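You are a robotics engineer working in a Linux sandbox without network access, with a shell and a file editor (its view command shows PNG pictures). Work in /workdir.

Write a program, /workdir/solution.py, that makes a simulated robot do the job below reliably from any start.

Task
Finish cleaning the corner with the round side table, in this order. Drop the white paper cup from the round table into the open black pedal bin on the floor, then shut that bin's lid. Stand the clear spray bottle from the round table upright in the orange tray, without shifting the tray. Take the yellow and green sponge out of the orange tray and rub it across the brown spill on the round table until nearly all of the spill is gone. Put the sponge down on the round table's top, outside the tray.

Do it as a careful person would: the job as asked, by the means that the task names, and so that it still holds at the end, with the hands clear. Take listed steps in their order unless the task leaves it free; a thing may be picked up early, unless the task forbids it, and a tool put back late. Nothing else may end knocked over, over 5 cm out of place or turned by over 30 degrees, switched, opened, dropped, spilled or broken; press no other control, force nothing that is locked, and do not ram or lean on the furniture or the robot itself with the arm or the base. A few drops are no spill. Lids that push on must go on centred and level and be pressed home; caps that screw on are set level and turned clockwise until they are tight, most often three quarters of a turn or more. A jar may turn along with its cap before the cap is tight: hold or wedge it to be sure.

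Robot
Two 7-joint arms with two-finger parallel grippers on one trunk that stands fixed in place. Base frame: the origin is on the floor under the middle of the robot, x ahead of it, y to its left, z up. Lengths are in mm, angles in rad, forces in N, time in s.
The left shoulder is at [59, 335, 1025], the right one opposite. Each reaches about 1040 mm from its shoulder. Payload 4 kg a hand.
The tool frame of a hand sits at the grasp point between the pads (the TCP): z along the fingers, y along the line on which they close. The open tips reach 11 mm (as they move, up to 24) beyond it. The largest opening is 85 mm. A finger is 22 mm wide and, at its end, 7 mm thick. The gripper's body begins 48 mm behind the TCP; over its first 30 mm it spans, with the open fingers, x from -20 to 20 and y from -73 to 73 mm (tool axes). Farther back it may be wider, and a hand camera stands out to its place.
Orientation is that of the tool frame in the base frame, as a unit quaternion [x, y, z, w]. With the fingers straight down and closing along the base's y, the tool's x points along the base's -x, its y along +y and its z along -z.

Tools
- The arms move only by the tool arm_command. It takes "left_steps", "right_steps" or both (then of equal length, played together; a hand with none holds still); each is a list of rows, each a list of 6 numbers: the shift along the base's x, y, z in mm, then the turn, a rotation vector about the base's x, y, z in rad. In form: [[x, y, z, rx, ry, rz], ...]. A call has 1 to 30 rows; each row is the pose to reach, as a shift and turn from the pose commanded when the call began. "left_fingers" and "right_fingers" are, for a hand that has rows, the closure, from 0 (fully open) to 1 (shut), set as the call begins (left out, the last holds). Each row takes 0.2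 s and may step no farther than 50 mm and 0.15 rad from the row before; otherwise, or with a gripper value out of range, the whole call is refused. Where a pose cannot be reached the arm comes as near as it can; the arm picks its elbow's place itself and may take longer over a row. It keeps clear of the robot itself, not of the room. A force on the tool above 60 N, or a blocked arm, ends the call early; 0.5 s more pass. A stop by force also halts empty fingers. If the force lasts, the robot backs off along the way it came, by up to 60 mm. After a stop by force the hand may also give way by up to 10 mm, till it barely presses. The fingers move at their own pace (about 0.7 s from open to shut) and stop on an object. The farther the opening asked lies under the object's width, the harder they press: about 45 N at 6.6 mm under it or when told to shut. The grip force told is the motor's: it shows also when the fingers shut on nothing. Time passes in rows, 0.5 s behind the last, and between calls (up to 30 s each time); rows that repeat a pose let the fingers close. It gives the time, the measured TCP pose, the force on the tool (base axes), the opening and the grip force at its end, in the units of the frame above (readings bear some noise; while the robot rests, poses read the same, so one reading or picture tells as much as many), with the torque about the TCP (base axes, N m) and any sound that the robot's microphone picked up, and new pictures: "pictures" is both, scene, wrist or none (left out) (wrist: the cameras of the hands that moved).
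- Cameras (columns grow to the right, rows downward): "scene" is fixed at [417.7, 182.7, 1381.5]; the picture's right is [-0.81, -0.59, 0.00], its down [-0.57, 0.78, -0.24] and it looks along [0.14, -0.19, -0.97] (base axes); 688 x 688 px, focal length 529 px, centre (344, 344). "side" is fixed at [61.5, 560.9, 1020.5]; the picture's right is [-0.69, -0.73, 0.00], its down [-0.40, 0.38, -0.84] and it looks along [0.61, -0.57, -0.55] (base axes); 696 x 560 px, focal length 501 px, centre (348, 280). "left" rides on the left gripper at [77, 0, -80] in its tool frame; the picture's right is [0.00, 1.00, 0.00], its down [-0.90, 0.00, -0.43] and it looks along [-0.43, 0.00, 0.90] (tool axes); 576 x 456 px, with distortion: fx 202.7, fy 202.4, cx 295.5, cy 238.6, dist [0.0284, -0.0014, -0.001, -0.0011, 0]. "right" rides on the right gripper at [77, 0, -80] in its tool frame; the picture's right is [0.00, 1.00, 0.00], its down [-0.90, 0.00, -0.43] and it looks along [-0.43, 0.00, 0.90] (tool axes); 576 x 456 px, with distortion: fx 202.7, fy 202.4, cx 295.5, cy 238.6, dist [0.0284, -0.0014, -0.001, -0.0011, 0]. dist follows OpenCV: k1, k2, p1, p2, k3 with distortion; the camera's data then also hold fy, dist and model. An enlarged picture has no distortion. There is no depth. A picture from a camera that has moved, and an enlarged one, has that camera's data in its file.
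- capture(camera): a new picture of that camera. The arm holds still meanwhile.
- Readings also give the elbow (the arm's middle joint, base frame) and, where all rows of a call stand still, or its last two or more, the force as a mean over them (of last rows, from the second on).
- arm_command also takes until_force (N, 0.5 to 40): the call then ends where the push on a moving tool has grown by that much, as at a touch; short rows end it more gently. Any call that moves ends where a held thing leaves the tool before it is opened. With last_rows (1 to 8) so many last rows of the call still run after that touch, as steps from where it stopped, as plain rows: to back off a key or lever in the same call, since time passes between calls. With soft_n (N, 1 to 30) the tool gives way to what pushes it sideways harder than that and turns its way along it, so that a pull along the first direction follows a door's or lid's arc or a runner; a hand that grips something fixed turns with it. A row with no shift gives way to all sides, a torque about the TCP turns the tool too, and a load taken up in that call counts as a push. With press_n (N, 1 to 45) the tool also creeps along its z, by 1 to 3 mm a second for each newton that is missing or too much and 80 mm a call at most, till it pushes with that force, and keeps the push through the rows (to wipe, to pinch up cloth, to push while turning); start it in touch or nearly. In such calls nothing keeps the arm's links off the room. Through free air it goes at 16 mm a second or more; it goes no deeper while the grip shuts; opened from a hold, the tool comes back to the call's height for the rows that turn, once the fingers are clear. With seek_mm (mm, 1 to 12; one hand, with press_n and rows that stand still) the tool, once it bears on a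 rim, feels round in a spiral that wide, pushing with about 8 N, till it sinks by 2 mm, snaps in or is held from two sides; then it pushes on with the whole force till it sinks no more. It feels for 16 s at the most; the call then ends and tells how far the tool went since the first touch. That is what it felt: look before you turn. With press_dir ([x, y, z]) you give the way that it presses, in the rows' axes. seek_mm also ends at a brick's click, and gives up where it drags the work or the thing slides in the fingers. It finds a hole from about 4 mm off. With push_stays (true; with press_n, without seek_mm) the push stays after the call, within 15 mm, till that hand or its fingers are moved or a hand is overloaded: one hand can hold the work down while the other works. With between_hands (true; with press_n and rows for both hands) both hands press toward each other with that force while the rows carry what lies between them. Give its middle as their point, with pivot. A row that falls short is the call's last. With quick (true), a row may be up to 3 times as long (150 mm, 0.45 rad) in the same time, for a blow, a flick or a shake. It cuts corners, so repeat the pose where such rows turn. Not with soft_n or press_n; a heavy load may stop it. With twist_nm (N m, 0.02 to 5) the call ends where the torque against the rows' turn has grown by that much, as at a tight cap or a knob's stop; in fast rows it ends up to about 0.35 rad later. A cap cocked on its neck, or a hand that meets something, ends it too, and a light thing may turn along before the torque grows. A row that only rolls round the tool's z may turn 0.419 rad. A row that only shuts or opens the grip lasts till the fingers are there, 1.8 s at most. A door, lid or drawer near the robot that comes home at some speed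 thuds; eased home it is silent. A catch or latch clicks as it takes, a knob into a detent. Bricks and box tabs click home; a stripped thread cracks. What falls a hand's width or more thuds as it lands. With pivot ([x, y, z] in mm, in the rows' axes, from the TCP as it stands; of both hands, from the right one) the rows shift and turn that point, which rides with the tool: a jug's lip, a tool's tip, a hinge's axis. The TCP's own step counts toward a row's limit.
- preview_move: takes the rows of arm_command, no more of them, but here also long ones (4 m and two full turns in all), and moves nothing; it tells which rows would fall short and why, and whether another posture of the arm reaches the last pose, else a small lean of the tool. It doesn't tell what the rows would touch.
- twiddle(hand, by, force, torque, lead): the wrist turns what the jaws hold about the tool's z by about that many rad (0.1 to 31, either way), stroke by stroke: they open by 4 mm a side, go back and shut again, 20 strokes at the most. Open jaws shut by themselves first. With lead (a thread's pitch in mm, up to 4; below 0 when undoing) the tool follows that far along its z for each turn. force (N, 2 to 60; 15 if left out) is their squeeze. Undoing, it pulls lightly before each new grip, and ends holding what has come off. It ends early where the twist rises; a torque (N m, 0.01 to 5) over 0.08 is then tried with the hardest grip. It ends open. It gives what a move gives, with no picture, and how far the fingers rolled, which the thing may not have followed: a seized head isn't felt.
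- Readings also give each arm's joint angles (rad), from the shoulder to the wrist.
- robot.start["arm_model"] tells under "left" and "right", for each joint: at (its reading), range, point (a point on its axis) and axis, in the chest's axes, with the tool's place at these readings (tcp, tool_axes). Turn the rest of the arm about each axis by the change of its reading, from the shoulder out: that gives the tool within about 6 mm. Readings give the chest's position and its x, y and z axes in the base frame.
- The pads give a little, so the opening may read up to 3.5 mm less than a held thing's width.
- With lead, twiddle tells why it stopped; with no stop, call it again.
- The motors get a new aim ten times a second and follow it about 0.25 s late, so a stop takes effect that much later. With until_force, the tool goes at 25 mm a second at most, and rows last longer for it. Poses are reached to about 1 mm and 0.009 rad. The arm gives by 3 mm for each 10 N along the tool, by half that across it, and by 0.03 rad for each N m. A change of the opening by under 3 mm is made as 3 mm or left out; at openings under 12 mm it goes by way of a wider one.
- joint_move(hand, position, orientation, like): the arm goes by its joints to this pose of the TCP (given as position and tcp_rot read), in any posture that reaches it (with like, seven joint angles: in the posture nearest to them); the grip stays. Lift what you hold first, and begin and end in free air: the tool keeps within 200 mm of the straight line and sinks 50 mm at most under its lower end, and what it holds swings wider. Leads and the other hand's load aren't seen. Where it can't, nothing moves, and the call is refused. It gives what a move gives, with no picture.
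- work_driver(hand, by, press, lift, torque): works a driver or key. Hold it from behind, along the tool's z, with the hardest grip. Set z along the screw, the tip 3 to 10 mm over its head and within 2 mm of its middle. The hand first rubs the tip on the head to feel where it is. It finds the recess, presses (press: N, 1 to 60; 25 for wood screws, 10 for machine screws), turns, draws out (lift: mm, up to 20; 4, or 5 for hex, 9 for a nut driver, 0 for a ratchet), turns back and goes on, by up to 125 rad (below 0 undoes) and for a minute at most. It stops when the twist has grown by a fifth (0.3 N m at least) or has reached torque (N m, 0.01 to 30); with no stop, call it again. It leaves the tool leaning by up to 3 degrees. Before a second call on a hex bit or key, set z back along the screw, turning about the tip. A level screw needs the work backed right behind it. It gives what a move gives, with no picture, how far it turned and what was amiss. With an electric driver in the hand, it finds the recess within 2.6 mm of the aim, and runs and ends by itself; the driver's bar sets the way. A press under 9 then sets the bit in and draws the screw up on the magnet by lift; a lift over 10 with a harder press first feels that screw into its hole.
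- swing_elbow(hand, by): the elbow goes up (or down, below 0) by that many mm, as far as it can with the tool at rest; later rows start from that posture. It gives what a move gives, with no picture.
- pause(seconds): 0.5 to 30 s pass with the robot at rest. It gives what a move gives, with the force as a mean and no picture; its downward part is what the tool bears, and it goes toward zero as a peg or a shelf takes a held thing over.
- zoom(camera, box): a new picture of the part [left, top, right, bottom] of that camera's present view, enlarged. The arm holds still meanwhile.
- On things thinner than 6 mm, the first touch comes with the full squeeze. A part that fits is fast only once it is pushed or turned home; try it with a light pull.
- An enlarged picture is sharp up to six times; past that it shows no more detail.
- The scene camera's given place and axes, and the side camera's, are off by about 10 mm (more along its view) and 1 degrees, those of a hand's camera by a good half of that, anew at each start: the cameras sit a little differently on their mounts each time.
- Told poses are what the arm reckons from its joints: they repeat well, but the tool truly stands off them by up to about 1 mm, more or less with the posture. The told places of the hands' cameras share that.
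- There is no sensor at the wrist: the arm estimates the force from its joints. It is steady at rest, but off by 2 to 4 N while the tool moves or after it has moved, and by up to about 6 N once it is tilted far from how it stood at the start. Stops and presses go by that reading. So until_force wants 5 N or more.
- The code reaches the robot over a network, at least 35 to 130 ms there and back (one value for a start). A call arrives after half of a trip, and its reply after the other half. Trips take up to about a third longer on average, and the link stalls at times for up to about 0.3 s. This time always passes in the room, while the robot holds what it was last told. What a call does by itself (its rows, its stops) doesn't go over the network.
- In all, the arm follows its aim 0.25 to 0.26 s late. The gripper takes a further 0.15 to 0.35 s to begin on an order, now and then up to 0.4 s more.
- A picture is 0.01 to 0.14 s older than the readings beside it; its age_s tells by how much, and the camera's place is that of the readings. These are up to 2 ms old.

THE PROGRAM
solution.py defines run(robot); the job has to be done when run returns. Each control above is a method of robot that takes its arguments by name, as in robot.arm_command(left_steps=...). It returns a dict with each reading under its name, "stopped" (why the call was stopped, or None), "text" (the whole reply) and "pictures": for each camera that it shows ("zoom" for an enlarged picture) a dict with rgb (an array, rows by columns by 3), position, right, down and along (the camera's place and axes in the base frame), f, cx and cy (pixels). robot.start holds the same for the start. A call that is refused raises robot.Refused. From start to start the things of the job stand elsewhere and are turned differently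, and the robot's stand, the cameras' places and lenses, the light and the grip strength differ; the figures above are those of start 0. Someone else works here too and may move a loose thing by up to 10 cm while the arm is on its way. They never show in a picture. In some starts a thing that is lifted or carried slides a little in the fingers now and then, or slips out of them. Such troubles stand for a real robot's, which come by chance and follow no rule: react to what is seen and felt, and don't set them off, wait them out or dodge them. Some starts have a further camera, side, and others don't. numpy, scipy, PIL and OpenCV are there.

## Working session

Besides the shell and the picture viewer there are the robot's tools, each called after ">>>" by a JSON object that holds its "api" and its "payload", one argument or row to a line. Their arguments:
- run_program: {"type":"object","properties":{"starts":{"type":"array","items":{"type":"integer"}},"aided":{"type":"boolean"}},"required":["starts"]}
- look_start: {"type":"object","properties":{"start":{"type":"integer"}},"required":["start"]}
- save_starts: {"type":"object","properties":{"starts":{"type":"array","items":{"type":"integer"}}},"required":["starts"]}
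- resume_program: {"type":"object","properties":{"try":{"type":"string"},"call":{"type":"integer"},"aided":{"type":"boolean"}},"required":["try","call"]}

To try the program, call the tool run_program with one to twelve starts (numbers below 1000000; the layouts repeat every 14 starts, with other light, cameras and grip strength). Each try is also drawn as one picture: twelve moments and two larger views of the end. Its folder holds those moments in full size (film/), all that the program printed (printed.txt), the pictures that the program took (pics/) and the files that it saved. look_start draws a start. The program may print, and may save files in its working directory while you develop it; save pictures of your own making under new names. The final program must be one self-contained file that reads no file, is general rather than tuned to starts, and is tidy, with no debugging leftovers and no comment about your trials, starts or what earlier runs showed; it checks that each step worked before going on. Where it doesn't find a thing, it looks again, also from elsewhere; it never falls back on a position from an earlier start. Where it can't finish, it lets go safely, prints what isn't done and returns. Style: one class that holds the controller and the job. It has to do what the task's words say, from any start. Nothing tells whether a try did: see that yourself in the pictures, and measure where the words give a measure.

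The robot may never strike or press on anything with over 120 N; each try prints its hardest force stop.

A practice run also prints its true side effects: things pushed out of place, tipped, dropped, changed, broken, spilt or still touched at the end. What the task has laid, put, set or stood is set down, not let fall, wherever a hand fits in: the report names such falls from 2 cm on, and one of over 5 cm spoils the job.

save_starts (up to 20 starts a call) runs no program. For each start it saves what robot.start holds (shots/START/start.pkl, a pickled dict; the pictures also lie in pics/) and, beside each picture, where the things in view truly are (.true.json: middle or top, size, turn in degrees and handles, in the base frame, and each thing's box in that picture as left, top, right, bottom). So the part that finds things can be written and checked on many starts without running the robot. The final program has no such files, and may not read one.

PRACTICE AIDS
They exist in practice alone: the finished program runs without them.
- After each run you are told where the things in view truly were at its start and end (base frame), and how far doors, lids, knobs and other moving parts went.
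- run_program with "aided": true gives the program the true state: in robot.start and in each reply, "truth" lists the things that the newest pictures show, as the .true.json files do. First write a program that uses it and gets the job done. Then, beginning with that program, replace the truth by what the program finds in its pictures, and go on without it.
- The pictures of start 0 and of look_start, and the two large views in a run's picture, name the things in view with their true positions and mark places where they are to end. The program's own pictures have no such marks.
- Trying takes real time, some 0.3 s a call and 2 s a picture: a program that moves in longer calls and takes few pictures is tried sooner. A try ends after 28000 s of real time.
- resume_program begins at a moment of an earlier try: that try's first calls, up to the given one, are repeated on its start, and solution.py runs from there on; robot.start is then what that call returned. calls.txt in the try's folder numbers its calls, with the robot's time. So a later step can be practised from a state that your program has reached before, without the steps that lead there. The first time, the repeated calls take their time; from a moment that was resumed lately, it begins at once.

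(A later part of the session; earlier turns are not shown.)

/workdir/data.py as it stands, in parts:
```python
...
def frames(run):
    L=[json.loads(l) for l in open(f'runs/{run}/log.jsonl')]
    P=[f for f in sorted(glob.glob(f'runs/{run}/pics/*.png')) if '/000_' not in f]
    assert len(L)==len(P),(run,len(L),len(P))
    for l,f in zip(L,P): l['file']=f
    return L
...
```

```bash
cd /workdir && cat src/40_job.py src/50_run.py src/dev_log.py; ls runs/022_start140 runs/022_start140/*/ | head -80
```

```text
    # ------------------------------------------------------------ the cup

    def cup_grasps(self, hand):
        """Pinches of the cup's wall with one finger inside, as the cup would crumple if squeezed across."""
        rim = self.cup[0] + CUP_HEIGHT * UP
        radial = self.radial(hand, rim)
        grasps, costs = [], []
        for az, tilt, side in itertools.product(radial + np.arange(-70, 71, 10), range(5, 71, 5), (-90, 90)):
            rise = np.interp(tilt, [20, 55], [0, 7])        # slanting pads must not span too much of the round wall
            point = rim + (CUP_RADIUS - 2.5) * heading(az + side) - (4 + rise / 2) * heading(az) + rise * UP
            grasps.append((point, hand_axes(az, tilt)))
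            costs.append(((az - radial) / 120) ** 2 + ((tilt - 20) / 50) ** 2 + side / 900)
        return self.rated(hand, grasps, costs, {"cup": None, "table": 12}, backed, AJAR)

    def drop_pose(self, hand):
        mouth = self.bin[0]
        options = list(itertools.product((-20, 0, 20), range(15, 66, 5), (60, 85, 115)))
        turned = [hand_axes(self.radial(hand, mouth) + az, tilt) for az, tilt, _ in options]
        poses = [(mouth + height * UP - axes @ self.load_centre(hand), axes) for axes, (*_, height) in zip(turned, options)]
        costs = [(az / 60) ** 2 + ((tilt - 25) / 20) ** 2 + height / 100 for az, tilt, height in options]
        return poses[int(np.argmin(costs + self.crowding(hand, poses, hand_spheres(OPEN))))]

    def bring_over_bin(self, hand):
        for _ in range(3):
            mouth = self.bin[0]
            if not self.carry(hand, self.drop_pose(hand)):
                return False
            self.find_bin(hand)
            if np.linalg.norm(self.bin[0] - mouth) < 25:
                return True
        return False

    def drop_cup(self):
        """Take the cup to the bin; True if it is seen in there afterwards."""
        hand, inside = min(self.arms, key=lambda h: self.cup_grasps(h)[1].min() + 0.5 * (h == "left")), False
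        if self.close_in(hand, self.find_cup, self.cup_grasps, backed, AJAR):
            spheres, self.cup = rod_spheres(*self.cup, [(22, 24), (42, 31)]), None
            if self.pick_up(hand, [3], spheres) and self.bring_over_bin(hand):
                self.let_go(hand, backed)
                inside = self.cup_in_bin(hand)
        self.withdraw(hand, backed)
        return inside

    def bin_the_cup(self):
        if self.seek(self.find_cup):
            return self.drop_cup() and not self.find_cup()
        self.cup = None
        return self.seek(self.cup_in_bin, self.bin[0])

    # ------------------------------------------------------------ the lid

    def lid_pose(self, angle, depth):
        """The open fingers on either side of the lid's free edge, reaching over it by depth."""
        hinge, along, normal = self.lid_frame(angle)
        az = self.bin[1]
        lean = np.interp(angle, [10, 98], [62, 18])
        axes = turn(heading(az + 90), -lean) @ hand_axes(az - 90, 0)
        return hinge + LID_LENGTH * along + 7 * normal + (depth - finger_tip(60)) * axes[:, 2], axes

    def ease_lid_down(self, hand):
        self.grip(hand, 60)
        for _ in range(3):
            aim = self.lid_pose(self.bin[2], -50)
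            if not self.travel(hand, aim):
                return
            self.find_bin(hand)
            if pose_gap(aim, self.lid_pose(self.bin[2], -50))[0] < 25:
                break
        angle = self.bin[2]
        if not self.follow(hand, [self.lid_pose(angle, -25), self.lid_pose(angle, 32)], 12.0, until_force=10):
            self.back_off(hand, backed, 60)
        elif self.follow(hand, [self.lid_pose(a, 32) for a in np.arange(angle, 11, -4.0)], 25.0):
            self.follow(hand, [self.lid_pose(12, -25)], 6.0)
            self.bin = (*self.bin[:2], 0.0)
        else:
            self.back_off(hand, backed, 60)

    def press_lid_home(self, hand):
        """Feel with the shut fingers whether the lid lies on the bin, and press it if it doesn't."""
        hinge, along, _ = self.lid_frame(0)
        above = (hinge + 200 * along + (70 + finger_tip(0)) * UP, hand_axes(self.radial(hand, hinge), 10))
        self.grip(hand, 0)
        if not self.travel(hand, above):
            return False
        for force in (6, 15, 30):
            touched = self.lower(hand, self.pose(hand)[0][2] - finger_tip(0) - hinge[2] - 15, force)
            height = self.pose(hand)[0][2] - finger_tip(0) - hinge[2]
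            if not touched or height < LID_THICKNESS + 5:
                break
        self.follow(hand, [above], 20.0)
        return touched and height < LID_THICKNESS + 5

    def shut_the_lid(self):
        hand = "left"
        self.find_bin()
        if self.bin[2] > 30:
            self.ease_lid_down(hand)
        shut = self.bin[2] <= 30 and self.press_lid_home(hand)
        self.rest(hand)
        self.grip(hand, OPEN)
        self.find_bin()
        return shut

    # ------------------------------------------------------------ the bottle

    @staticmethod
    def level_retreat(pose, distance):
        """Back from an upright thing, rising and steepening so that the wrist stays off the trunk."""
        az = bearing(pose[1][:, 2])
        return pose[0] + distance * (0.35 * UP - heading(az)), turn(heading(az + 90), 0.14 * distance) @ pose[1]

    def bottle_grasps(self, hand):
        foot, axis = self.bottle
        radial = self.radial(hand, foot)
        options = list(itertools.product(radial + np.arange(-60, 61, 10), (64, 68, 72)))
        grasps = [backed((foot + 82 * axis, hand_axes(az, tilt)), 5) for az, tilt in options]
        costs = [((az - radial - 10) / 100) ** 2 + ((tilt - 67) / 10) ** 2 for az, tilt in options]
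        return self.rated(hand, grasps, costs, {"bottle": 14, "trigger": 10, "table": 12}, self.level_retreat)

    def feet_in_tray(self):
        """Places for the bottle in the tray, with costs that keep it off the hands' way to the sponge."""
        centre, yaw = self.tray
        feet = centre + grid(range(-72, 73, 12), range(-48, 49, 12), [TRAY_FLOOR]) @ turn(UP, yaw).T
        if self.sponge is None:
            return feet, np.zeros(len(feet))
        approach = self.sponge[0] - np.arange(0, 200, 10)[:, None] * heading(bearing(self.sponge[0]) - 15)
        return feet, (np.maximum(160 - KDTree(approach[:, :2]).query(feet[:, :2])[0], 0) / 50) ** 2

    def bottle_place(self, hand, foot_in_hand):
        """The pose that stands the held bottle in the tray, with room for the hand to leave."""
        axes = self.taken_at[hand][1]
        poses, costs = [], []
        for (foot, cost), az in itertools.product(zip(*self.feet_in_tray()), range(-45, 46, 15)):
            turned = turn(UP, self.radial(hand, foot) + az - bearing(axes[:, 2])) @ axes
            poses.append((foot - turned @ foot_in_hand, turned))
            costs.append(cost + (az / 120) ** 2)
        total = costs + self.crowding(hand, poses, self.load[hand], {"table": None})
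        for distance in (0, 40, 90):
            leaving = [self.level_retreat(pose, distance) for pose in poses]
            total += self.crowding(hand, leaving, hand_spheres(OPEN), {"table": None, "tray": 15}) / 2
        return poses[int(np.argmin(total))] if np.isfinite(total.min()) else None

    def set_bottle_down(self, hand, foot_in_hand):
        """Bring the bottle over its place, make sure that the tray has stayed, and lower it."""
        for _ in range(3):
            place, tray = self.bottle_place(hand, foot_in_hand), self.tray
            if place is None or not self.carry(hand, shifted(place, 38 * UP)):
                return False
            if not (self.find_tray(hand) or self.find_tray()):
                self.carry(hand, shifted(self.level_retreat(place, 200), 80 * UP))
                self.find_tray()
            elif np.linalg.norm(self.tray[0] - tray[0]) < 10:
                return self.lower(hand, 53) and self.still_holds(hand)
        return False

    def move_bottle(self):
        """Take the bottle to the tray; True if it is seen upright afterwards."""
        hand, stands = "right", False
        if self.close_in(hand, self.find_bottle, self.bottle_grasps, self.level_retreat):
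            position, axes = self.pose(hand)
            foot_in_hand = (self.bottle[0] - position) @ axes
            # The lowest sphere reaches under the foot, as the bottle may slide down in the fingers.
            sections = [(h, BOTTLE_RADIUS) for h in range(4, 101, 24)] + [(135, 30), (160, 32)]
            spheres, self.bottle = rod_spheres(*self.bottle, sections), None
            if self.pick_up(hand, [36], spheres) and self.set_bottle_down(hand, foot_in_hand):
                position, axes = self.pose(hand)
                self.bottle = (position + axes @ foot_in_hand, UP)
                self.let_go(hand, self.level_retreat)
                stands = self.find_bottle(hand)
        self.withdraw(hand, self.level_retreat)
        return stands

    def stand_the_bottle(self):
        if not self.seek(self.find_bottle):
            return False
        return self.in_tray(self.bottle[0]) or (self.move_bottle() and self.in_tray(self.bottle[0]))

    # ------------------------------------------------------------ the sponge

    @staticmethod
    def steep_retreat(pose, distance):
        return shifted(pose, distance * (0.6 * UP - 0.45 * pose[1][:, 2]))

    @staticmethod
    def sponge_pose(centre, az, tilt):
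        """The grasp across the sponge's width, with the tips a little over its underside."""
        t = np.radians(tilt)
        height = finger_tip(44) * np.cos(t) + 11 * np.sin(t) + 10 - SPONGE_HALF[2]
        return centre + height * UP - 8 * np.sin(t) * heading(az), hand_axes(az, tilt)

    def sponge_grasps(self, hand, sponge=None):
        """Grasps on the sponge, also askew or off its middle; on a given sponge, only square ones."""
        centre, yaw = sponge or self.sponge
        radial = self.radial(hand, centre)
        off = wrap(yaw - radial, 180)
        liberties = ([0], [0], [0]) if sponge else ((0, -12, 12, -24, 24), (0, -20), (0, -7, 7))
        grasps, costs = [], []
        for tilt, skew, along, across in itertools.product(range(10, 51, 5), *liberties):
            if abs(skew) / 3 + abs(across) < 12:
                az = radial + off + skew
                grasps.append(self.sponge_pose(centre + turn(UP, radial + off) @ [along, across, 0], az, tilt))
                costs.append(((tilt - 30) / 40) ** 2 + (off / 120) ** 2 + abs(skew) / 16 + (abs(along) + 2 * abs(across)) / 30)
        return self.rated(hand, grasps, costs, {"sponge": None, "table": 8, "tray": 10}, self.steep_retreat)

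    def take_sponge(self, hand):
        if not self.close_in(hand, self.find_sponge, self.sponge_grasps, self.steep_retreat):
            return False
        (position, axes), centre = self.pose(hand), self.sponge[0]
        between_pads = centre - ((centre - position) @ axes[:, 1]) * axes[:, 1]
        self.sponge = None
        return self.pick_up(hand, [53, 42], sponge_spheres(between_pads, bearing(axes[:, 2])))

    def sponge_pose_at(self, hand, foot, az):
        """The pose that puts the held sponge flat on foot with its length along az."""
        axes = self.taken_at[hand][1]
        axes = turn(UP, az - bearing(axes[:, 2])) @ axes
        return foot + SPONGE_HALF[2] * UP - axes @ self.load_centre(hand), axes

    def set_sponge_down(self, hand, near, in_tray):
        """Lay the held sponge close to a point, where the right hand can take it, and see it lie."""
        options = []
        for dx, dy, az in itertools.product(range(-90, 91, 15), range(-90, 91, 15), range(-40, 41, 10)):
            foot = np.array([near[0] + dx, near[1] + dy, self.table[2] + TRAY_FLOOR * in_tray])
            if self.in_tray(foot) == in_tray and np.linalg.norm(foot - self.table) < TABLE_RADIUS - 60:
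                options.append((foot, az))
        poses = [self.sponge_pose_at(hand, *option) for option in options]
        costs = np.array([(np.linalg.norm((foot - near)[:2]) / 200) ** 2 for foot, _ in options])
        costs += self.crowding(hand, poses, self.load[hand], {"table": None, "tray": 15})
        costs += self.crowding(hand, poses, hand_spheres(OPEN), {"table": None, "tray": 10})
        for k in np.flatnonzero(costs < costs.min() + 1):
            laid = (options[k][0] + SPONGE_HALF[2] * UP, options[k][1])
            costs[k] += min(self.sponge_grasps("right", laid)[1].min(), 5) - 5
        if np.isinf(costs.min()) or not self.carry(hand, shifted(poses[int(np.argmin(costs))], 12 * UP)):
            return False
        self.lower(hand, 18)
        self.let_go(hand, self.steep_retreat)
        return self.find_sponge(hand)

    def fetch_sponge(self):
        """Get the sponge into the right hand; the left one first turns it if it lies crosswise."""
        if self.load["right"] is not None:
            return True
        self.withdraw("right", self.steep_retreat)
        if not self.seek(self.find_sponge):
            return False
        if self.sponge_grasps("right")[1].min() > max(0.8, self.sponge_grasps("left")[1].min()):
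            centre = self.sponge[0]
            turned = self.take_sponge("left") and self.set_sponge_down("left", centre, self.in_tray(centre))
            self.withdraw("left", self.steep_retreat)
            if not turned:
                return False
        return self.take_sponge("right")

    def strokes(self, hand, spill):
        """Sideways strokes, as (first pose, last pose), that together cover the spill's points."""
        if not len(spill):
            return []
        lanes = []
        middle = spill.mean(axis=0)
        radial = self.radial(hand, middle)
        spheres = hand_spheres(self.opening(hand))
        for az in radial + np.arange(-45, 46, 7.5):
            along, across = heading(az), heading(az + 90)
            a, b = (spill - middle) @ along, (spill - middle) @ across
            stops = np.arange(b.min() - 24, b.max() + 30, 6.0)
            origin = self.sponge_pose_at(hand, middle, az)
            for offset in np.arange(a.min() - 24, a.max() + 30, 6.0):
                shifts = offset * along + stops[:, None] * across
                poses = [shifted(origin, shift) for shift in shifts]
                free = np.linalg.norm((middle + shifts - self.table)[:, :2], axis=1) < TABLE_RADIUS - 30
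                free &= self.strain(hand, origin[0] + shifts, origin[1]) < 1
                for body, room in ((self.load[hand], 8), (spheres, 14)):
                    for name, gap in self.clearances(poses, body).items():
                        free &= (gap > room) | (name == "table")
                free = np.flatnonzero(free)
                run = max(np.split(free, np.flatnonzero(np.diff(free) > 1) + 1), key=len)
                if len(run) > 3:
                    covered = (abs(a - offset) < 34) & (b > stops[run[0]] - 18) & (b < stops[run[-1]] + 18)
                    worth = covered * (1 - abs(a - offset) / 300 - abs(az - radial) / 400)
                    lanes.append((worth, b, stops[run], [poses[k] for k in run]))
        strokes, left = [], np.ones(len(spill), bool)
        while lanes and len(strokes) < 4:
            worth, b, stops, poses = max(lanes, key=lambda lane: lane[0] @ left)
            gained = left & (worth > 0)
            if gained.sum() <= 0.01 * len(spill):
                break
            first, last = (int(np.argmin(abs(stops - end))) for end in (b[gained].min() - 24, b[gained].max() + 24))
            strokes.append((poses[first], poses[last]))
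            left &= ~gained
        return strokes

    def rub(self, hand, first, last):
        """Press the sponge on the table and draw it along a stroke and back."""
        if not self.carry(hand, shifted(first, 12 * UP)):
            return False
        self.lower(hand, 18)
        start = self.pose(hand)
        rows = rows_from(start, sample_path([start, shifted(start, last[0] - first[0]), start], 15.0))
        self.command(hand, rows[:30], press_n=8, press_dir=[0, 0, -1])
        self.follow(hand, [shifted(self.pose(hand), 16 * UP)], 12.0)
        return self.still_holds(hand)

    def wipe_the_spill(self):
        hand = "right"
        if self.load[hand] is None and not self.seek(self.find_spill):
            return False
        if not self.fetch_sponge():
            return False
        middle = self.spill.mean(axis=0)
        az = self.radial(hand, middle)
        for _ in range(3):
            if not all(self.rub(hand, *stroke) for stroke in self.strokes(hand, self.remains)):
                return False
            if not self.carry(hand, (middle - 175 * heading(az) + 130 * UP, hand_axes(az, 30))):
                return False
            self.find_spill(hand)
            if len(self.remains) < 0.02 * len(self.spill):
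                return True
        return len(self.remains) < 0.06 * len(self.spill)

    def put_the_sponge_down(self):
        hand = "right"
        if self.load[hand] is None and not (self.seek(self.find_sponge) and self.sponge_on_table()):
            self.fetch_sponge()
        if self.load[hand] is not None:
            self.set_sponge_down(hand, self.table if self.spill is None else self.spill.mean(axis=0), False)
        self.withdraw(hand, self.steep_retreat)
        return self.seek(self.find_sponge) and self.sponge_on_table()

    def sponge_on_table(self):
        centre = self.sponge[0]
        return (oblong_gap(centre, *self.tray, TRAY_HALF) > 25
                and np.linalg.norm(centre - self.table) < TABLE_RADIUS - 20)

    def in_tray(self, point):
        return bool(oblong_gap(point, *self.tray, TRAY_HALF) < -15)

    # ------------------------------------------------------------ the whole job

    def succeeds(self, step, *arguments):
        """Try a step a few times; a call that the robot refuses only ends that try."""
        for _ in range(5):
            try:
                if step(*arguments):
                    return True
            except self.robot.Refused as refusal:
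                print("Refused:", refusal)
        return False

    def work(self):
        steps = {"dropping the cup into the bin": self.bin_the_cup,
                 "shutting the bin's lid": self.shut_the_lid,
                 "standing the bottle in the tray": self.stand_the_bottle,
                 "wiping up the spill": self.wipe_the_spill,
                 "putting the sponge down on the table": self.put_the_sponge_down}
        undone = list(steps)
        if all([self.succeeds(self.wake, hand) for hand in self.arms]) and self.succeeds(self.survey):
            for name, step in steps.items():
                if self.succeeds(step):
                    undone.remove(name)
                elif step != self.wipe_the_spill:       # the sponge is put down even if some of the spill stays
                    break
        for hand in self.arms:
            self.succeeds(self.withdraw, hand, self.steep_retreat)
        print("Not done: " + "; ".join(undone) if undone else "The corner is clean.")


def run(robot):
    CornerCleaner(robot).work()


def log(*a):
    with open('dev.txt','a') as f: print(*a,file=f)
class Dev(CornerCleaner):
    T={}
    def command(self, hand, rows, **options):
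        ok=super().command(hand, rows, **options); o=self.state
        extra=[l[:110] for l in o['text'].split('\n') if l and not l.startswith(('left_','right_','chest','clock','left joints','right joints'))]
        import inspect
        who=[f.function for f in inspect.stack(0)[1:8] if f.function not in('follow','work','run','succeeds','<genexpr>','<listcomp>','st')][:3]
        log(hand[0],o['clock'],len(rows),'/'.join(who),np.round(o[hand+'_position']).astype(int),np.round(o[hand+'_joint angles'],2).tolist(),'F',o[hand+'_wrist_force'],'w',o[hand+'_grip_width'],o[hand+'_grasp_force'],extra or '')
        return ok
    def travel(self,hand,goal,step=35.):
        ok=super().travel(hand,goal,step)
        if not ok: log('TRAVEL FAILED',hand,goal[0].round(),self.state['stopped'])
        return ok
    def succeeds(self,step,*a):
        def st():
            r=step(*a)
            if not a or not r: log('STEP',step.__name__,r)
            return r
        return super().succeeds(st)
    def picture(self,hand,around):
        import json,inspect
        p=super().picture(hand,around)
        with open('log.jsonl','a') as f: f.write(json.dumps({'cam':hand or 'scene','who':[f.function for f in inspect.stack(0)[2:6]],'T':{},'mounts':{k:v.tolist() for k,v in self.mounts.items()},'state':{k:v for k,v in self.state.items() if k.startswith(('left_','right_'))},'load':{h:None if v is None else v.tolist() for h,v in self.load.items()}})+'\n')
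        return p
def _wrap(name,attr):
    def f(self,hand=None):
        r=getattr(CornerCleaner,name)(self,hand); v=getattr(self,attr)
        if attr=='remains': v=None if v is None else (len(v),len(self.spill))
        log('  ',name,hand,bool(r),None if v is None else [np.round(x,1).tolist() for x in v]); return r
    f.__name__=name; setattr(Dev,name,f)
for n,a in (('find_cup','cup'),('find_bottle','bottle'),('find_sponge','sponge'),('find_bin','bin'),('find_tray','tray'),('find_table','table'),('find_spill','remains'),('cup_in_bin','bin')): _wrap(n,a)

def run(robot):
    c=Dev(robot); c.work()
runs/022_start140:
calls.txt
dev.txt
film
film.png
log.jsonl
pics
printed.txt
solution.py

runs/022_start140/film/:
00_0s.png
01_22s.png
02_36s.png
03_52s.png
04_70s.png
05_95s.png
06_119s.png
07_147s.png
08_169s.png
09_202s.png
10_241s.png
11_281s.png

runs/022_start140/pics/:
000_left.json
000_left.png
000_right.json
000_right.png
000_scene.json
000_scene.png
000_side.json
000_side.png
007_scene.json
007_scene.png
008_zoom.json
008_zoom.png
009_scene.json
009_scene.png
012_left.json
012_left.png
016_left.json
016_left.png
022_right.json
022_right.png
025_right.json
025_right.png
030_zoom.json
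030_zoom.png
036_right.json
036_right.png
038_right.json
038_right.png
041_right.json
041_right.png
043_right.json
043_right.png
050_right.json
050_right.png
053_right.json
053_right.png
057_zoom.json
057_zoom.png
060_left.json
060_left.png
064_left.json
064_left.png
071_right.json
071_right.png
075_right.json
075_right.png
080_zoom.json
080_zoom.png
081_zoom.json
081_zoom.png
082_scene.json
082_scene.png
086_left.json
086_left.png
103_scene.json
```

```bash
cd /workdir && cat runs/022_start140/printed.txt | head -40; ls runs/022_start140/pics | grep png | sed -n 25,50p | tr '\n' ' '; sed -n 105,135p runs/022_start140/calls.txt | cut -c1-220; cat mont.py; cat slid.py
```

```text
Not done: standing the bottle in the tray; wiping up the spill; putting the sponge down on the table
081_zoom.png 082_scene.png 086_left.png 103_scene.png 104_zoom.png 107_right.png 109_right.png 112_right.png 114_right.png 120_right.png 124_right.png 127_zoom.png 131_left.png 134_left.png 140_right.png 143_right.png 148_zoom.png 149_zoom.png 152_left.png 155_left.png 162_right.png 165_right.png 170_zoom.png 171_zoom.png 174_left.png 177_left.png 105 177.7 s arm_command
106 177.8 s zoom
107 178.1 s preview_move
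108 181.4 s arm_command
109 181.4 s capture
110 181.8 s preview_move
111 184.7 s arm_command
112 184.8 s capture
113 185.0 s preview_move
114 189.5 s arm_command
115 189.7 s preview_move
116 191.9 s arm_command
117 192.1 s capture
118 192.4 s preview_move
119 195.3 s arm_command
120 195.3 s capture
121 195.6 s preview_move
122 198.2 s arm_command
123 202.0 s joint_move
124 202.0 s zoom
125 202.3 s zoom
126 202.7 s preview_move
127 206.6 s arm_command
128 206.6 s capture
129 206.9 s preview_move
130 209.9 s arm_command
131 209.9 s capture
132 210.2 s preview_move
133 214.8 s arm_command
134 218.1 s joint_move
135 218.2 s preview_move
import sys
from PIL import Image, ImageDraw
def mont(out,files,cols=3,size=560,gamma=1.0):
    ims=[Image.open(f).convert('RGB') for f in files]
    for i,im in enumerate(ims):
        s=size/im.width; ims[i]=im.resize((size,int(im.height*s)),Image.LANCZOS)
        if gamma!=1: ims[i]=ims[i].point(lambda x:int(255*(x/255)**gamma))
    h=max(i.height for i in ims); rows=(len(ims)+cols-1)//cols
    W=Image.new('RGB',(size*min(cols,len(ims)),h*rows))
    for i,im in enumerate(ims):
        ImageDraw.Draw(im).text((3,3),'/'.join(files[i].split('/')[-3:])[-40:],fill=(255,255,0))
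        W.paste(im,(size*(i%cols),h*(i//cols)))
    W.save(out)
if __name__=='__main__':
    mont(sys.argv[1],sys.argv[5:],int(sys.argv[2]),int(sys.argv[3]),float(sys.argv[4]))
import glob,re,sys
for d in sorted(glob.glob(f'runs/{sys.argv[1]}_start*')):
    L=open(d+'/dev.txt').read().split('\n'); o=[]
    def z(l): return int(re.search(r'\[\s*(-?\d+)\s+(-?\d+)\s+(-?\d+)\]',l).group(3))
    def w(l): return re.search(r' w ([0-9.]+ [0-9.]+)',l).group(1).replace(' ','/')
    for l in L:
        if not l or l[0] not in 'lr': continue
        who=l.split()[3]
        if 'grip/pick_up/move_b' in who: o.append(f'B{z(l)} {w(l)}')
        if who.startswith('lower/set_bottle'): o.append(f'->{z(l)} {w(l)}')
        if who.startswith('lower/press_lid'): o.append(f'L{z(l)}')
        if 'grip/pick_up/take' in who and float(w(l).split('/')[0])<50: o.append(f'S{l[0]}{z(l)}')
        if who.startswith(('lower/rub','lower/set_sp')): o.append(f'{z(l)}')
        if 'carry' in who and float(w(l).split('/')[0])>55: o.append('c'+w(l))
    print(d[9:],' '.join(o))
```

```bash
cd /workdir && P=runs/022_start140/pics; python3 mont.py v/m.png 3 560 0.7 $P/114_right.png $P/120_right.png $P/124_right.png $P/127_zoom.png $P/053_right.png runs/022_start139/pics/053_right.png; python3 slid.py 022; python3 slid.py 021;  python3 slid.py 016
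```

```text
start133 L370 B605 41.1/26.7 ->608 40.7/25.1 Sl564 562 Sr564 559 560 558 560 558
start134 L371 B605 40.7/22.3 ->608 40.7/22.6 Sl564 563 Sr564 559 559 559 560
start135 L370 B605 40.9/12.7 ->608 40.9/13.1 Sl564 562 Sr564 559 558 558 558 558
start136 L371 B605 41.6/16.3 ->620 42.0/17.5 Sl564 562 Sr563 559 559 559 560 559
start137 L371 B604 40.8/18.9 ->607 40.8/18.8 Sl564 562 Sr565 561 560 559 562 559
start138 L371 B605 41.2/22.8 ->608 41.6/23.0 Sl564 562 Sr565 558 558 558 558 559
start139 L371 B606 41.2/11.9 ->609 41.2/12.1 Sl563 562 Sr564 558 558 557 560 557
start140 L371 B605 40.2/22.8 ->643 39.9/21.4
start141 L371 B605 40.3/19.0 ->608 40.3/19.1 Sl563 563 Sr564 560 560 558 560
start143 L371 B605 41.8/16.4 ->608 41.8/16.4 Sl562 560 Sr564 558 559 560 559
start184 L371 B605 41.2/17.2 ->608 41.2/17.1 Sl564 563 Sr563 558 558 558 559 559
start198 L371 B606 41.2/18.9 ->609 42.0/21.2 Sl564 562 Sr563 562 560 558 560
start123 L372 B606 41.5/25.1 ->618 41.5/25.6 Sl564 563 Sr565 562 560 561 559 559
start124 
start125 L371 B605 41.6/21.2 ->608 41.6/21.3 Sl564 564 Sr564 561 561 560 560
start126 L370 B606 40.8/10.6 ->612 40.8/10.3 Sl564 560 Sr564 558 558 558 557
start127 L371 B606 40.8/14.9 ->609 40.8/15.5 Sl564 561 Sr563 557 557 557 557
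start129 L371 B605 42.3/40.9 ->608 42.0/40.1 Sl564 562 Sr564 561 559 560 560
start130 L370 B604 41.1/24.5 ->608 41.1/24.3 Sl564 563 Sr564 562 562 561 562 561
start131 L371 B605 41.6/26.0 ->608 41.6/25.5 Sl565 563 Sr563 558 559 560 559 559
start132 L371 B605 41.4/24.0 ->608 41.4/24.1 Sl564 563 Sr564 559 560 559 560
start142 
start156 L371 B605 40.8/10.8 ->608 40.8/10.8 Sl563 562 Sr564 558 558 556 556
start170 L371 B605 41.6/20.0 ->609 41.2/19.2 Sl564 562 Sr564 558 559 559 558
start112 c58.7/0.6 L371 B605 41.9/13.9 ->609 41.9/14.1 Sl564 562 Sr564 557 558 560 558 558
start113 c58.3/0.9 L371 B606 41.6/19.0 ->609 41.6/19.2 Sl564 561 Sr564 558 557 558 558 557
start114 c58.8/1.1 c58.8/0.9 L371 B606 42.0/11.5 ->609 40.8/9.9 Sl564 561 Sr564 560 558 559 559
start115 c56.8/1.1 L371 B605 41.2/27.2 ->608 40.8/21.8 Sl564 563 Sr564 562 560 560 561
start116 c59.2/1.2 L371 B605 40.8/9.4 ->608 40.8/9.7 Sl563 562 Sr564 559 559 560 558
start117 c59.1/1.1 L371 B605 41.9/14.7 ->608 41.9/14.4 Sl564 560 Sr564 560 559 559 558
start118 c58.7/1.4 L371 B605 40.9/18.2 ->608 40.9/18.2 Sl564 562 Sr564 559 560 560 559
start119 c58.9/1.3 L371 B604 41.9/23.8 ->607 41.9/23.3 Sl564 563 Sr564 558 560 559 559
start120 c56.0/2.8 L370 B605 40.8/16.8 ->608 40.4/17.4 Sl563 562 Sr564 559 559 559 560
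start121 c59.1/1.9 L371 B605 40.8/11.3 ->608 40.8/11.4 Sl563 562 Sr564 560 559 560 558
start122 c58.8/1.8 L371 B605 40.7/13.3 ->608 40.7/12.7 Sl563 562 Sr564 557 559 559 558
start128 c56.7/1.4 c56.7/1.3 L371 B605 40.5/24.6 ->617 40.5/24.3 Sl564 563 Sr564 558 560 559 560Traceback (most recent call last):
  File "/workdir/mont.py", line 15, in <module>
    mont(sys.argv[1],sys.argv[5:],int(sys.argv[2]),int(sys.argv[3]),float(sys.argv[4]))
    ~~~~^^^^^^^^^^^^^^^^^^^^^^^^^^^^^^^^^^^^^^^^^^^^^^^^^^^^^^^^^^^^^^^^^^^^^^^^^^^^^^^
  File "/workdir/mont.py", line 4, in mont
    ims=[Image.open(f).convert('RGB') for f in files]
         ~~~~~~~~~~^^^
    fp = builtins.open(filename, "rb")
FileNotFoundError: [Errno 2] No such file or directory: 'runs/022_start139/pics/053_right.png'
```

View /workdir/v/m.png

```text
The path /workdir/v/m.png does not exist. Please provide a valid path.
```

```bash
cd /workdir && P=runs/022_start140/pics; python3 mont.py v/m.png 3 600 0.7 $P/114_right.png $P/120_right.png $P/124_right.png $P/127_zoom.png $P/053_right.png $P/081_zoom.png
```

```text
(no output)
```

View /workdir/v/m.png

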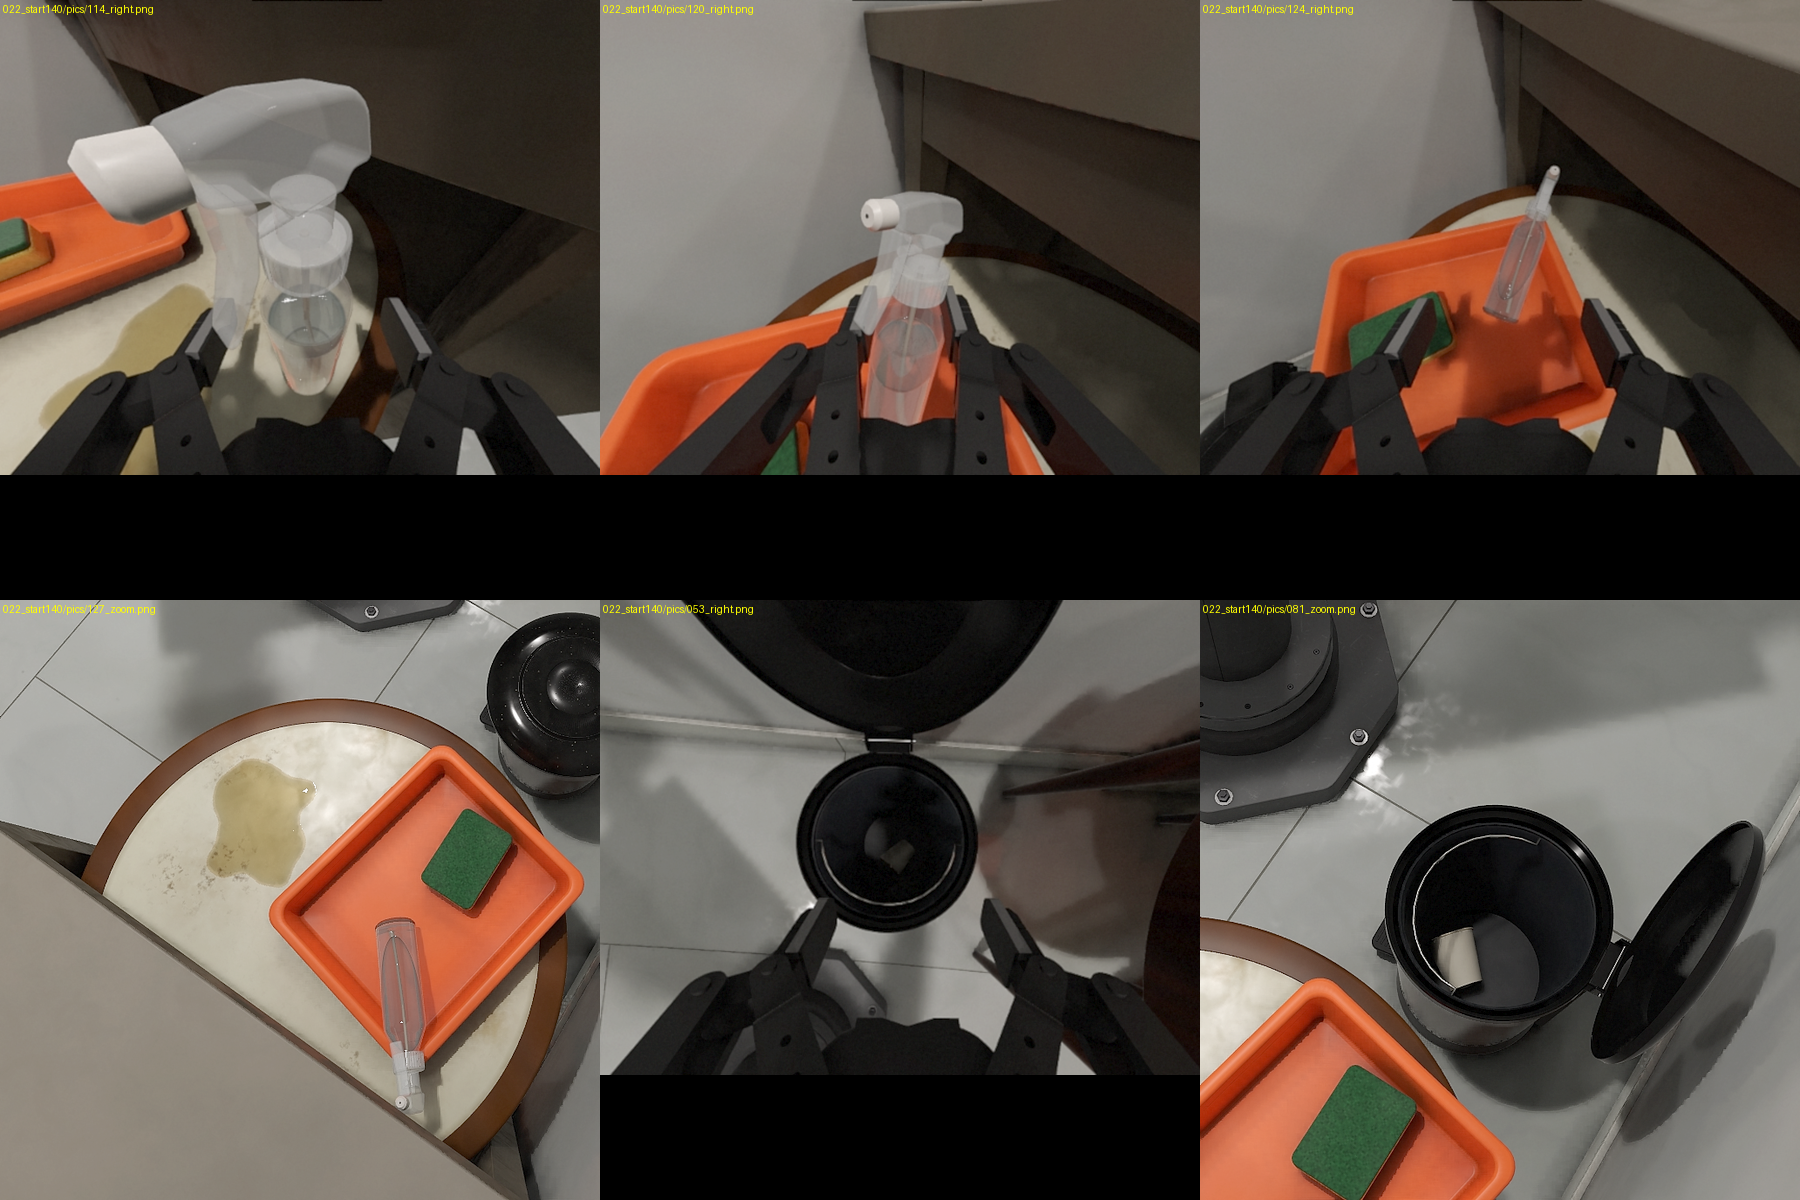

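```bash
cd /workdir && cat td2.py; cat build.sh
```

```text
"""views of recorded Dev frames, with the mounts and state that the run had"""
from tdet import *
def vw(l): return remounted(raw_view(l),np.array(l['mounts'][l['cam']]))
#!/bin/bash
# ./build.sh [last file: default src/50_run.py]
cd /workdir; cat src/10_base.py src/15_see.py src/20_match.py src/22_things.py src/30_arm.py src/35_find.py src/40_job.py "${1:-src/50_run.py}" > solution.py; python3 -m py_compile solution.py
```

```bash
cd /workdir; cat tdet.py; cat > t26.py <<'E'
from td2 import *
import glob
out=[]
for d in sorted(glob.glob('runs/01[4-6]_start*')+glob.glob('runs/02[12]_start*')):
    try: F=frames(d)
    except Exception as e: print(d,e); continue
    for l in F:
        if 'set_bottle_down' in l['who'] and l['cam']=='right': out.append((d,l))
print(len(out)); print(out[0][1].keys())
E
python3 t26.py
```

```text
"""offline harness: calibrated views of recorded frames"""
from data import *
import cv2,pickle,os,time
G=code('10_base.py','15_see.py','20_match.py','22_things.py'); globals().update(G)
cams=['scene','left','right']
SIG={'scene':np.r_[10,10,15,1,1,1.],'left':np.r_[6,6,8,.6,.6,.6],'right':np.r_[6,6,8,.6,.6,.6]}
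def hand_pose(l,h): return np.array(l['state'][h+'_position']),Rotation.from_quat(l['state'][h+'_tcp_rot']).as_matrix()
def raw_view(l):
    v=make_view(loadpic(l['file']),l['cam'])
    for h in ('left','right'):
        if l['cam'] in(h,'scene'):
            p,A=hand_pose(l,h); S=hand_spheres(l['state'][h+'_grip_width'])
            if l.get('load',{}).get(h): S=np.vstack([S,l['load'][h]])
            blank_out(v,np.c_[S[:,:3]@A.T+p,S[:,3]+2])
    return v
def truths(T):
    return np.array(T['spot']['top'])+[138,53,0],(np.array(T['orange tray']['top'])-3*UP,T['orange tray']['yaw'])
def mounts(run):
    f=f'/tmp/mounts_{run}.pkl'
    if os.path.exists(f): return pickle.load(open(f,'rb'))
    F=frames(run); table,tray=truths(F[0]['T']); V=[raw_view(l) for l in F[1:6]]; O=[(tray_outline(v),inlay_outline(v,table)) for v in V]
    def res(x):
        out=[]
        for v,(a,b) in zip(V,O):
            w=remounted(v,x[6*cams.index(v['camera']):][:6]); t=table+np.r_[x[18:20],0]
            out+=[block_misfit(w,a[::3],tray[0]+np.r_[x[20:22],0],tray[1]+x[22],TRAY_HALF,TRAY_SLICES),np.linalg.norm(on_level(w,b[::2],t[2])-t,axis=1)-INLAY_RADIUS]
        e=np.concatenate(out); e=np.sign(e)*np.sqrt(2*np.log1p((e/1.5)**2/2))*1.5*0.5
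        return np.r_[e,np.concatenate([x[6*k:6*k+6]/SIG[c] for k,c in enumerate(cams)]),x[18:]/300]
    x=least_squares(res,np.zeros(23)).x; m={c:x[6*k:6*k+6] for k,c in enumerate(cams)}; pickle.dump(m,open(f,'wb')); return m
def view_of(run,l): return remounted(raw_view(l),mounts(run)[l['cam']])
def draw(v,lines,col=(0,255,255),im=None,gain=1.4):
    if im is None: im=np.clip(v['rgb']*gain*(0.6+0.4*v['free'][...,None]),0,255).astype(np.uint8)
    for L in lines:
        for l in project(v,L).reshape(-1,L.shape[-2],2): cv2.polylines(im,[np.round(np.clip(l,-2000,2000)*8).astype(np.int32)],False,col,1,cv2.LINE_AA,3)
    return im
def sheet(ims,cols,w,out='v/a.png'):
    ims=[cv2.resize(i,(w,int(w*i.shape[0]/i.shape[1])),interpolation=cv2.INTER_AREA) for i in ims]; h=max(len(i) for i in ims)
    ims=[np.pad(i,((0,h-len(i)),(0,0),(0,0))) for i in ims]; ims+=[ims[0]*0]*(-len(ims)%cols)
    cv2.imwrite(out,np.vstack([np.hstack(ims[k:k+cols]) for k in range(0,len(ims),cols)])[...,::-1])
def crop(v,im,point,r):
    c=project(v,point); h=int(min(v['f']*r/max((point-v['origin'])@v['axes'][:,2],50),260)); P=np.pad(im,((600,600),(600,600),(0,0))); x,y=np.clip(np.round(c).astype(int),-200,900)+600
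    return P[y-h:y+h,x-h:x+h]
runs/014_start28 [Errno 2] No such file or directory: 'runs/runs/014_start28/log.jsonl'
runs/014_start30 [Errno 2] No such file or directory: 'runs/runs/014_start30/log.jsonl'
runs/014_start36 [Errno 2] No such file or directory: 'runs/runs/014_start36/log.jsonl'
runs/014_start39 [Errno 2] No such file or directory: 'runs/runs/014_start39/log.jsonl'
runs/015_start100 [Errno 2] No such file or directory: 'runs/runs/015_start100/log.jsonl'
runs/015_start101 [Errno 2] No such file or directory: 'runs/runs/015_start101/log.jsonl'
runs/015_start102 [Errno 2] No such file or directory: 'runs/runs/015_start102/log.jsonl'
runs/015_start103 [Errno 2] No such file or directory: 'runs/runs/015_start103/log.jsonl'
runs/015_start104 [Errno 2] No such file or directory: 'runs/runs/015_start104/log.jsonl'
runs/015_start105 [Errno 2] No such file or directory: 'runs/runs/015_start105/log.jsonl'
runs/015_start106 [Errno 2] No such file or directory: 'runs/runs/015_start106/log.jsonl'
runs/015_start107 [Errno 2] No such file or directory: 'runs/runs/015_start107/log.jsonl'
runs/015_start108 [Errno 2] No such file or directory: 'runs/runs/015_start108/log.jsonl'
runs/015_start109 [Errno 2] No such file or directory: 'runs/runs/015_start109/log.jsonl'
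runs/015_start110 [Errno 2] No such file or directory: 'runs/runs/015_start110/log.jsonl'
runs/015_start111 [Errno 2] No such file or directory: 'runs/runs/015_start111/log.jsonl'
runs/016_start112 [Errno 2] No such file or directory: 'runs/runs/016_start112/log.jsonl'
runs/016_start113 [Errno 2] No such file or directory: 'runs/runs/016_start113/log.jsonl'
runs/016_start114 [Errno 2] No such file or directory: 'runs/runs/016_start114/log.jsonl'
runs/016_start115 [Errno 2] No such file or directory: 'runs/runs/016_start115/log.jsonl'
runs/016_start116 [Errno 2] No such file or directory: 'runs/runs/016_start116/log.jsonl'
runs/016_start117 [Errno 2] No such file or directory: 'runs/runs/016_start117/log.jsonl'
runs/016_start118 [Errno 2] No such file or directory: 'runs/runs/016_start118/log.jsonl'
runs/016_start119 [Errno 2] No such file or directory: 'runs/runs/016_start119/log.jsonl'
runs/016_start120 [Errno 2] No such file or directory: 'runs/runs/016_start120/log.jsonl'
runs/016_start121 [Errno 2] No such file or directory: 'runs/runs/016_start121/log.jsonl'
runs/016_start122 [Errno 2] No such file or directory: 'runs/runs/016_start122/log.jsonl'
runs/016_start128 [Errno 2] No such file or directory: 'runs/runs/016_start128/log.jsonl'
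runs/021_start123 [Errno 2] No such file or directory: 'runs/runs/021_start123/log.jsonl'
runs/021_start124 [Errno 2] No such file or directory: 'runs/runs/021_start124/log.jsonl'
runs/021_start125 [Errno 2] No such file or directory: 'runs/runs/021_start125/log.jsonl'
runs/021_start126 [Errno 2] No such file or directory: 'runs/runs/021_start126/log.jsonl'
runs/021_start127 [Errno 2] No such file or directory: 'runs/runs/021_start127/log.jsonl'
runs/021_start129 [Errno 2] No such file or directory: 'runs/runs/021_start129/log.jsonl'
runs/021_start130 [Errno 2] No such file or directory: 'runs/runs/021_start130/log.jsonl'
runs/021_start131 [Errno 2] No such file or directory: 'runs/runs/021_start131/log.jsonl'
runs/021_start132 [Errno 2] No such file or directory: 'runs/runs/021_start132/log.jsonl'
runs/021_start142 [Errno 2] No such file or directory: 'runs/runs/021_start142/log.jsonl'
runs/021_start156 [Errno 2] No such file or directory: 'runs/runs/021_start156/log.jsonl'
runs/021_start170 [Errno 2] No such file or directory: 'runs/runs/021_start170/log.jsonl'
runs/022_start133 [Errno 2] No such file or directory: 'runs/runs/022_start133/log.jsonl'
runs/022_start134 [Errno 2] No such file or directory: 'runs/runs/022_start134/log.jsonl'
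runs/022_start135 [Errno 2] No such file or directory: 'runs/runs/022_start135/log.jsonl'
runs/022_start136 [Errno 2] No such file or directory: 'runs/runs/022_start136/log.jsonl'
runs/022_start137 [Errno 2] No such file or directory: 'runs/runs/022_start137/log.jsonl'
runs/022_start138 [Errno 2] No such file or directory: 'runs/runs/022_start138/log.jsonl'
runs/022_start139 [Errno 2] No such file or directory: 'runs/runs/022_start139/log.jsonl'
runs/022_start140 [Errno 2] No such file or directory: 'runs/runs/022_start140/log.jsonl'
runs/022_start141 [Errno 2] No such file or directory: 'runs/runs/022_start141/log.jsonl'
runs/022_start143 [Errno 2] No such file or directory: 'runs/runs/022_start143/log.jsonl'
runs/022_start184 [Errno 2] No such file or directory: 'runs/runs/022_start184/log.jsonl'
runs/022_start198 [Errno 2] No such file or directory: 'runs/runs/022_start198/log.jsonl'
0Traceback (most recent call last):
  File "/workdir/t26.py", line 9, in <module>
    print(len(out)); print(out[0][1].keys())
                           ~~~^^^
IndexError: list index out of range
```

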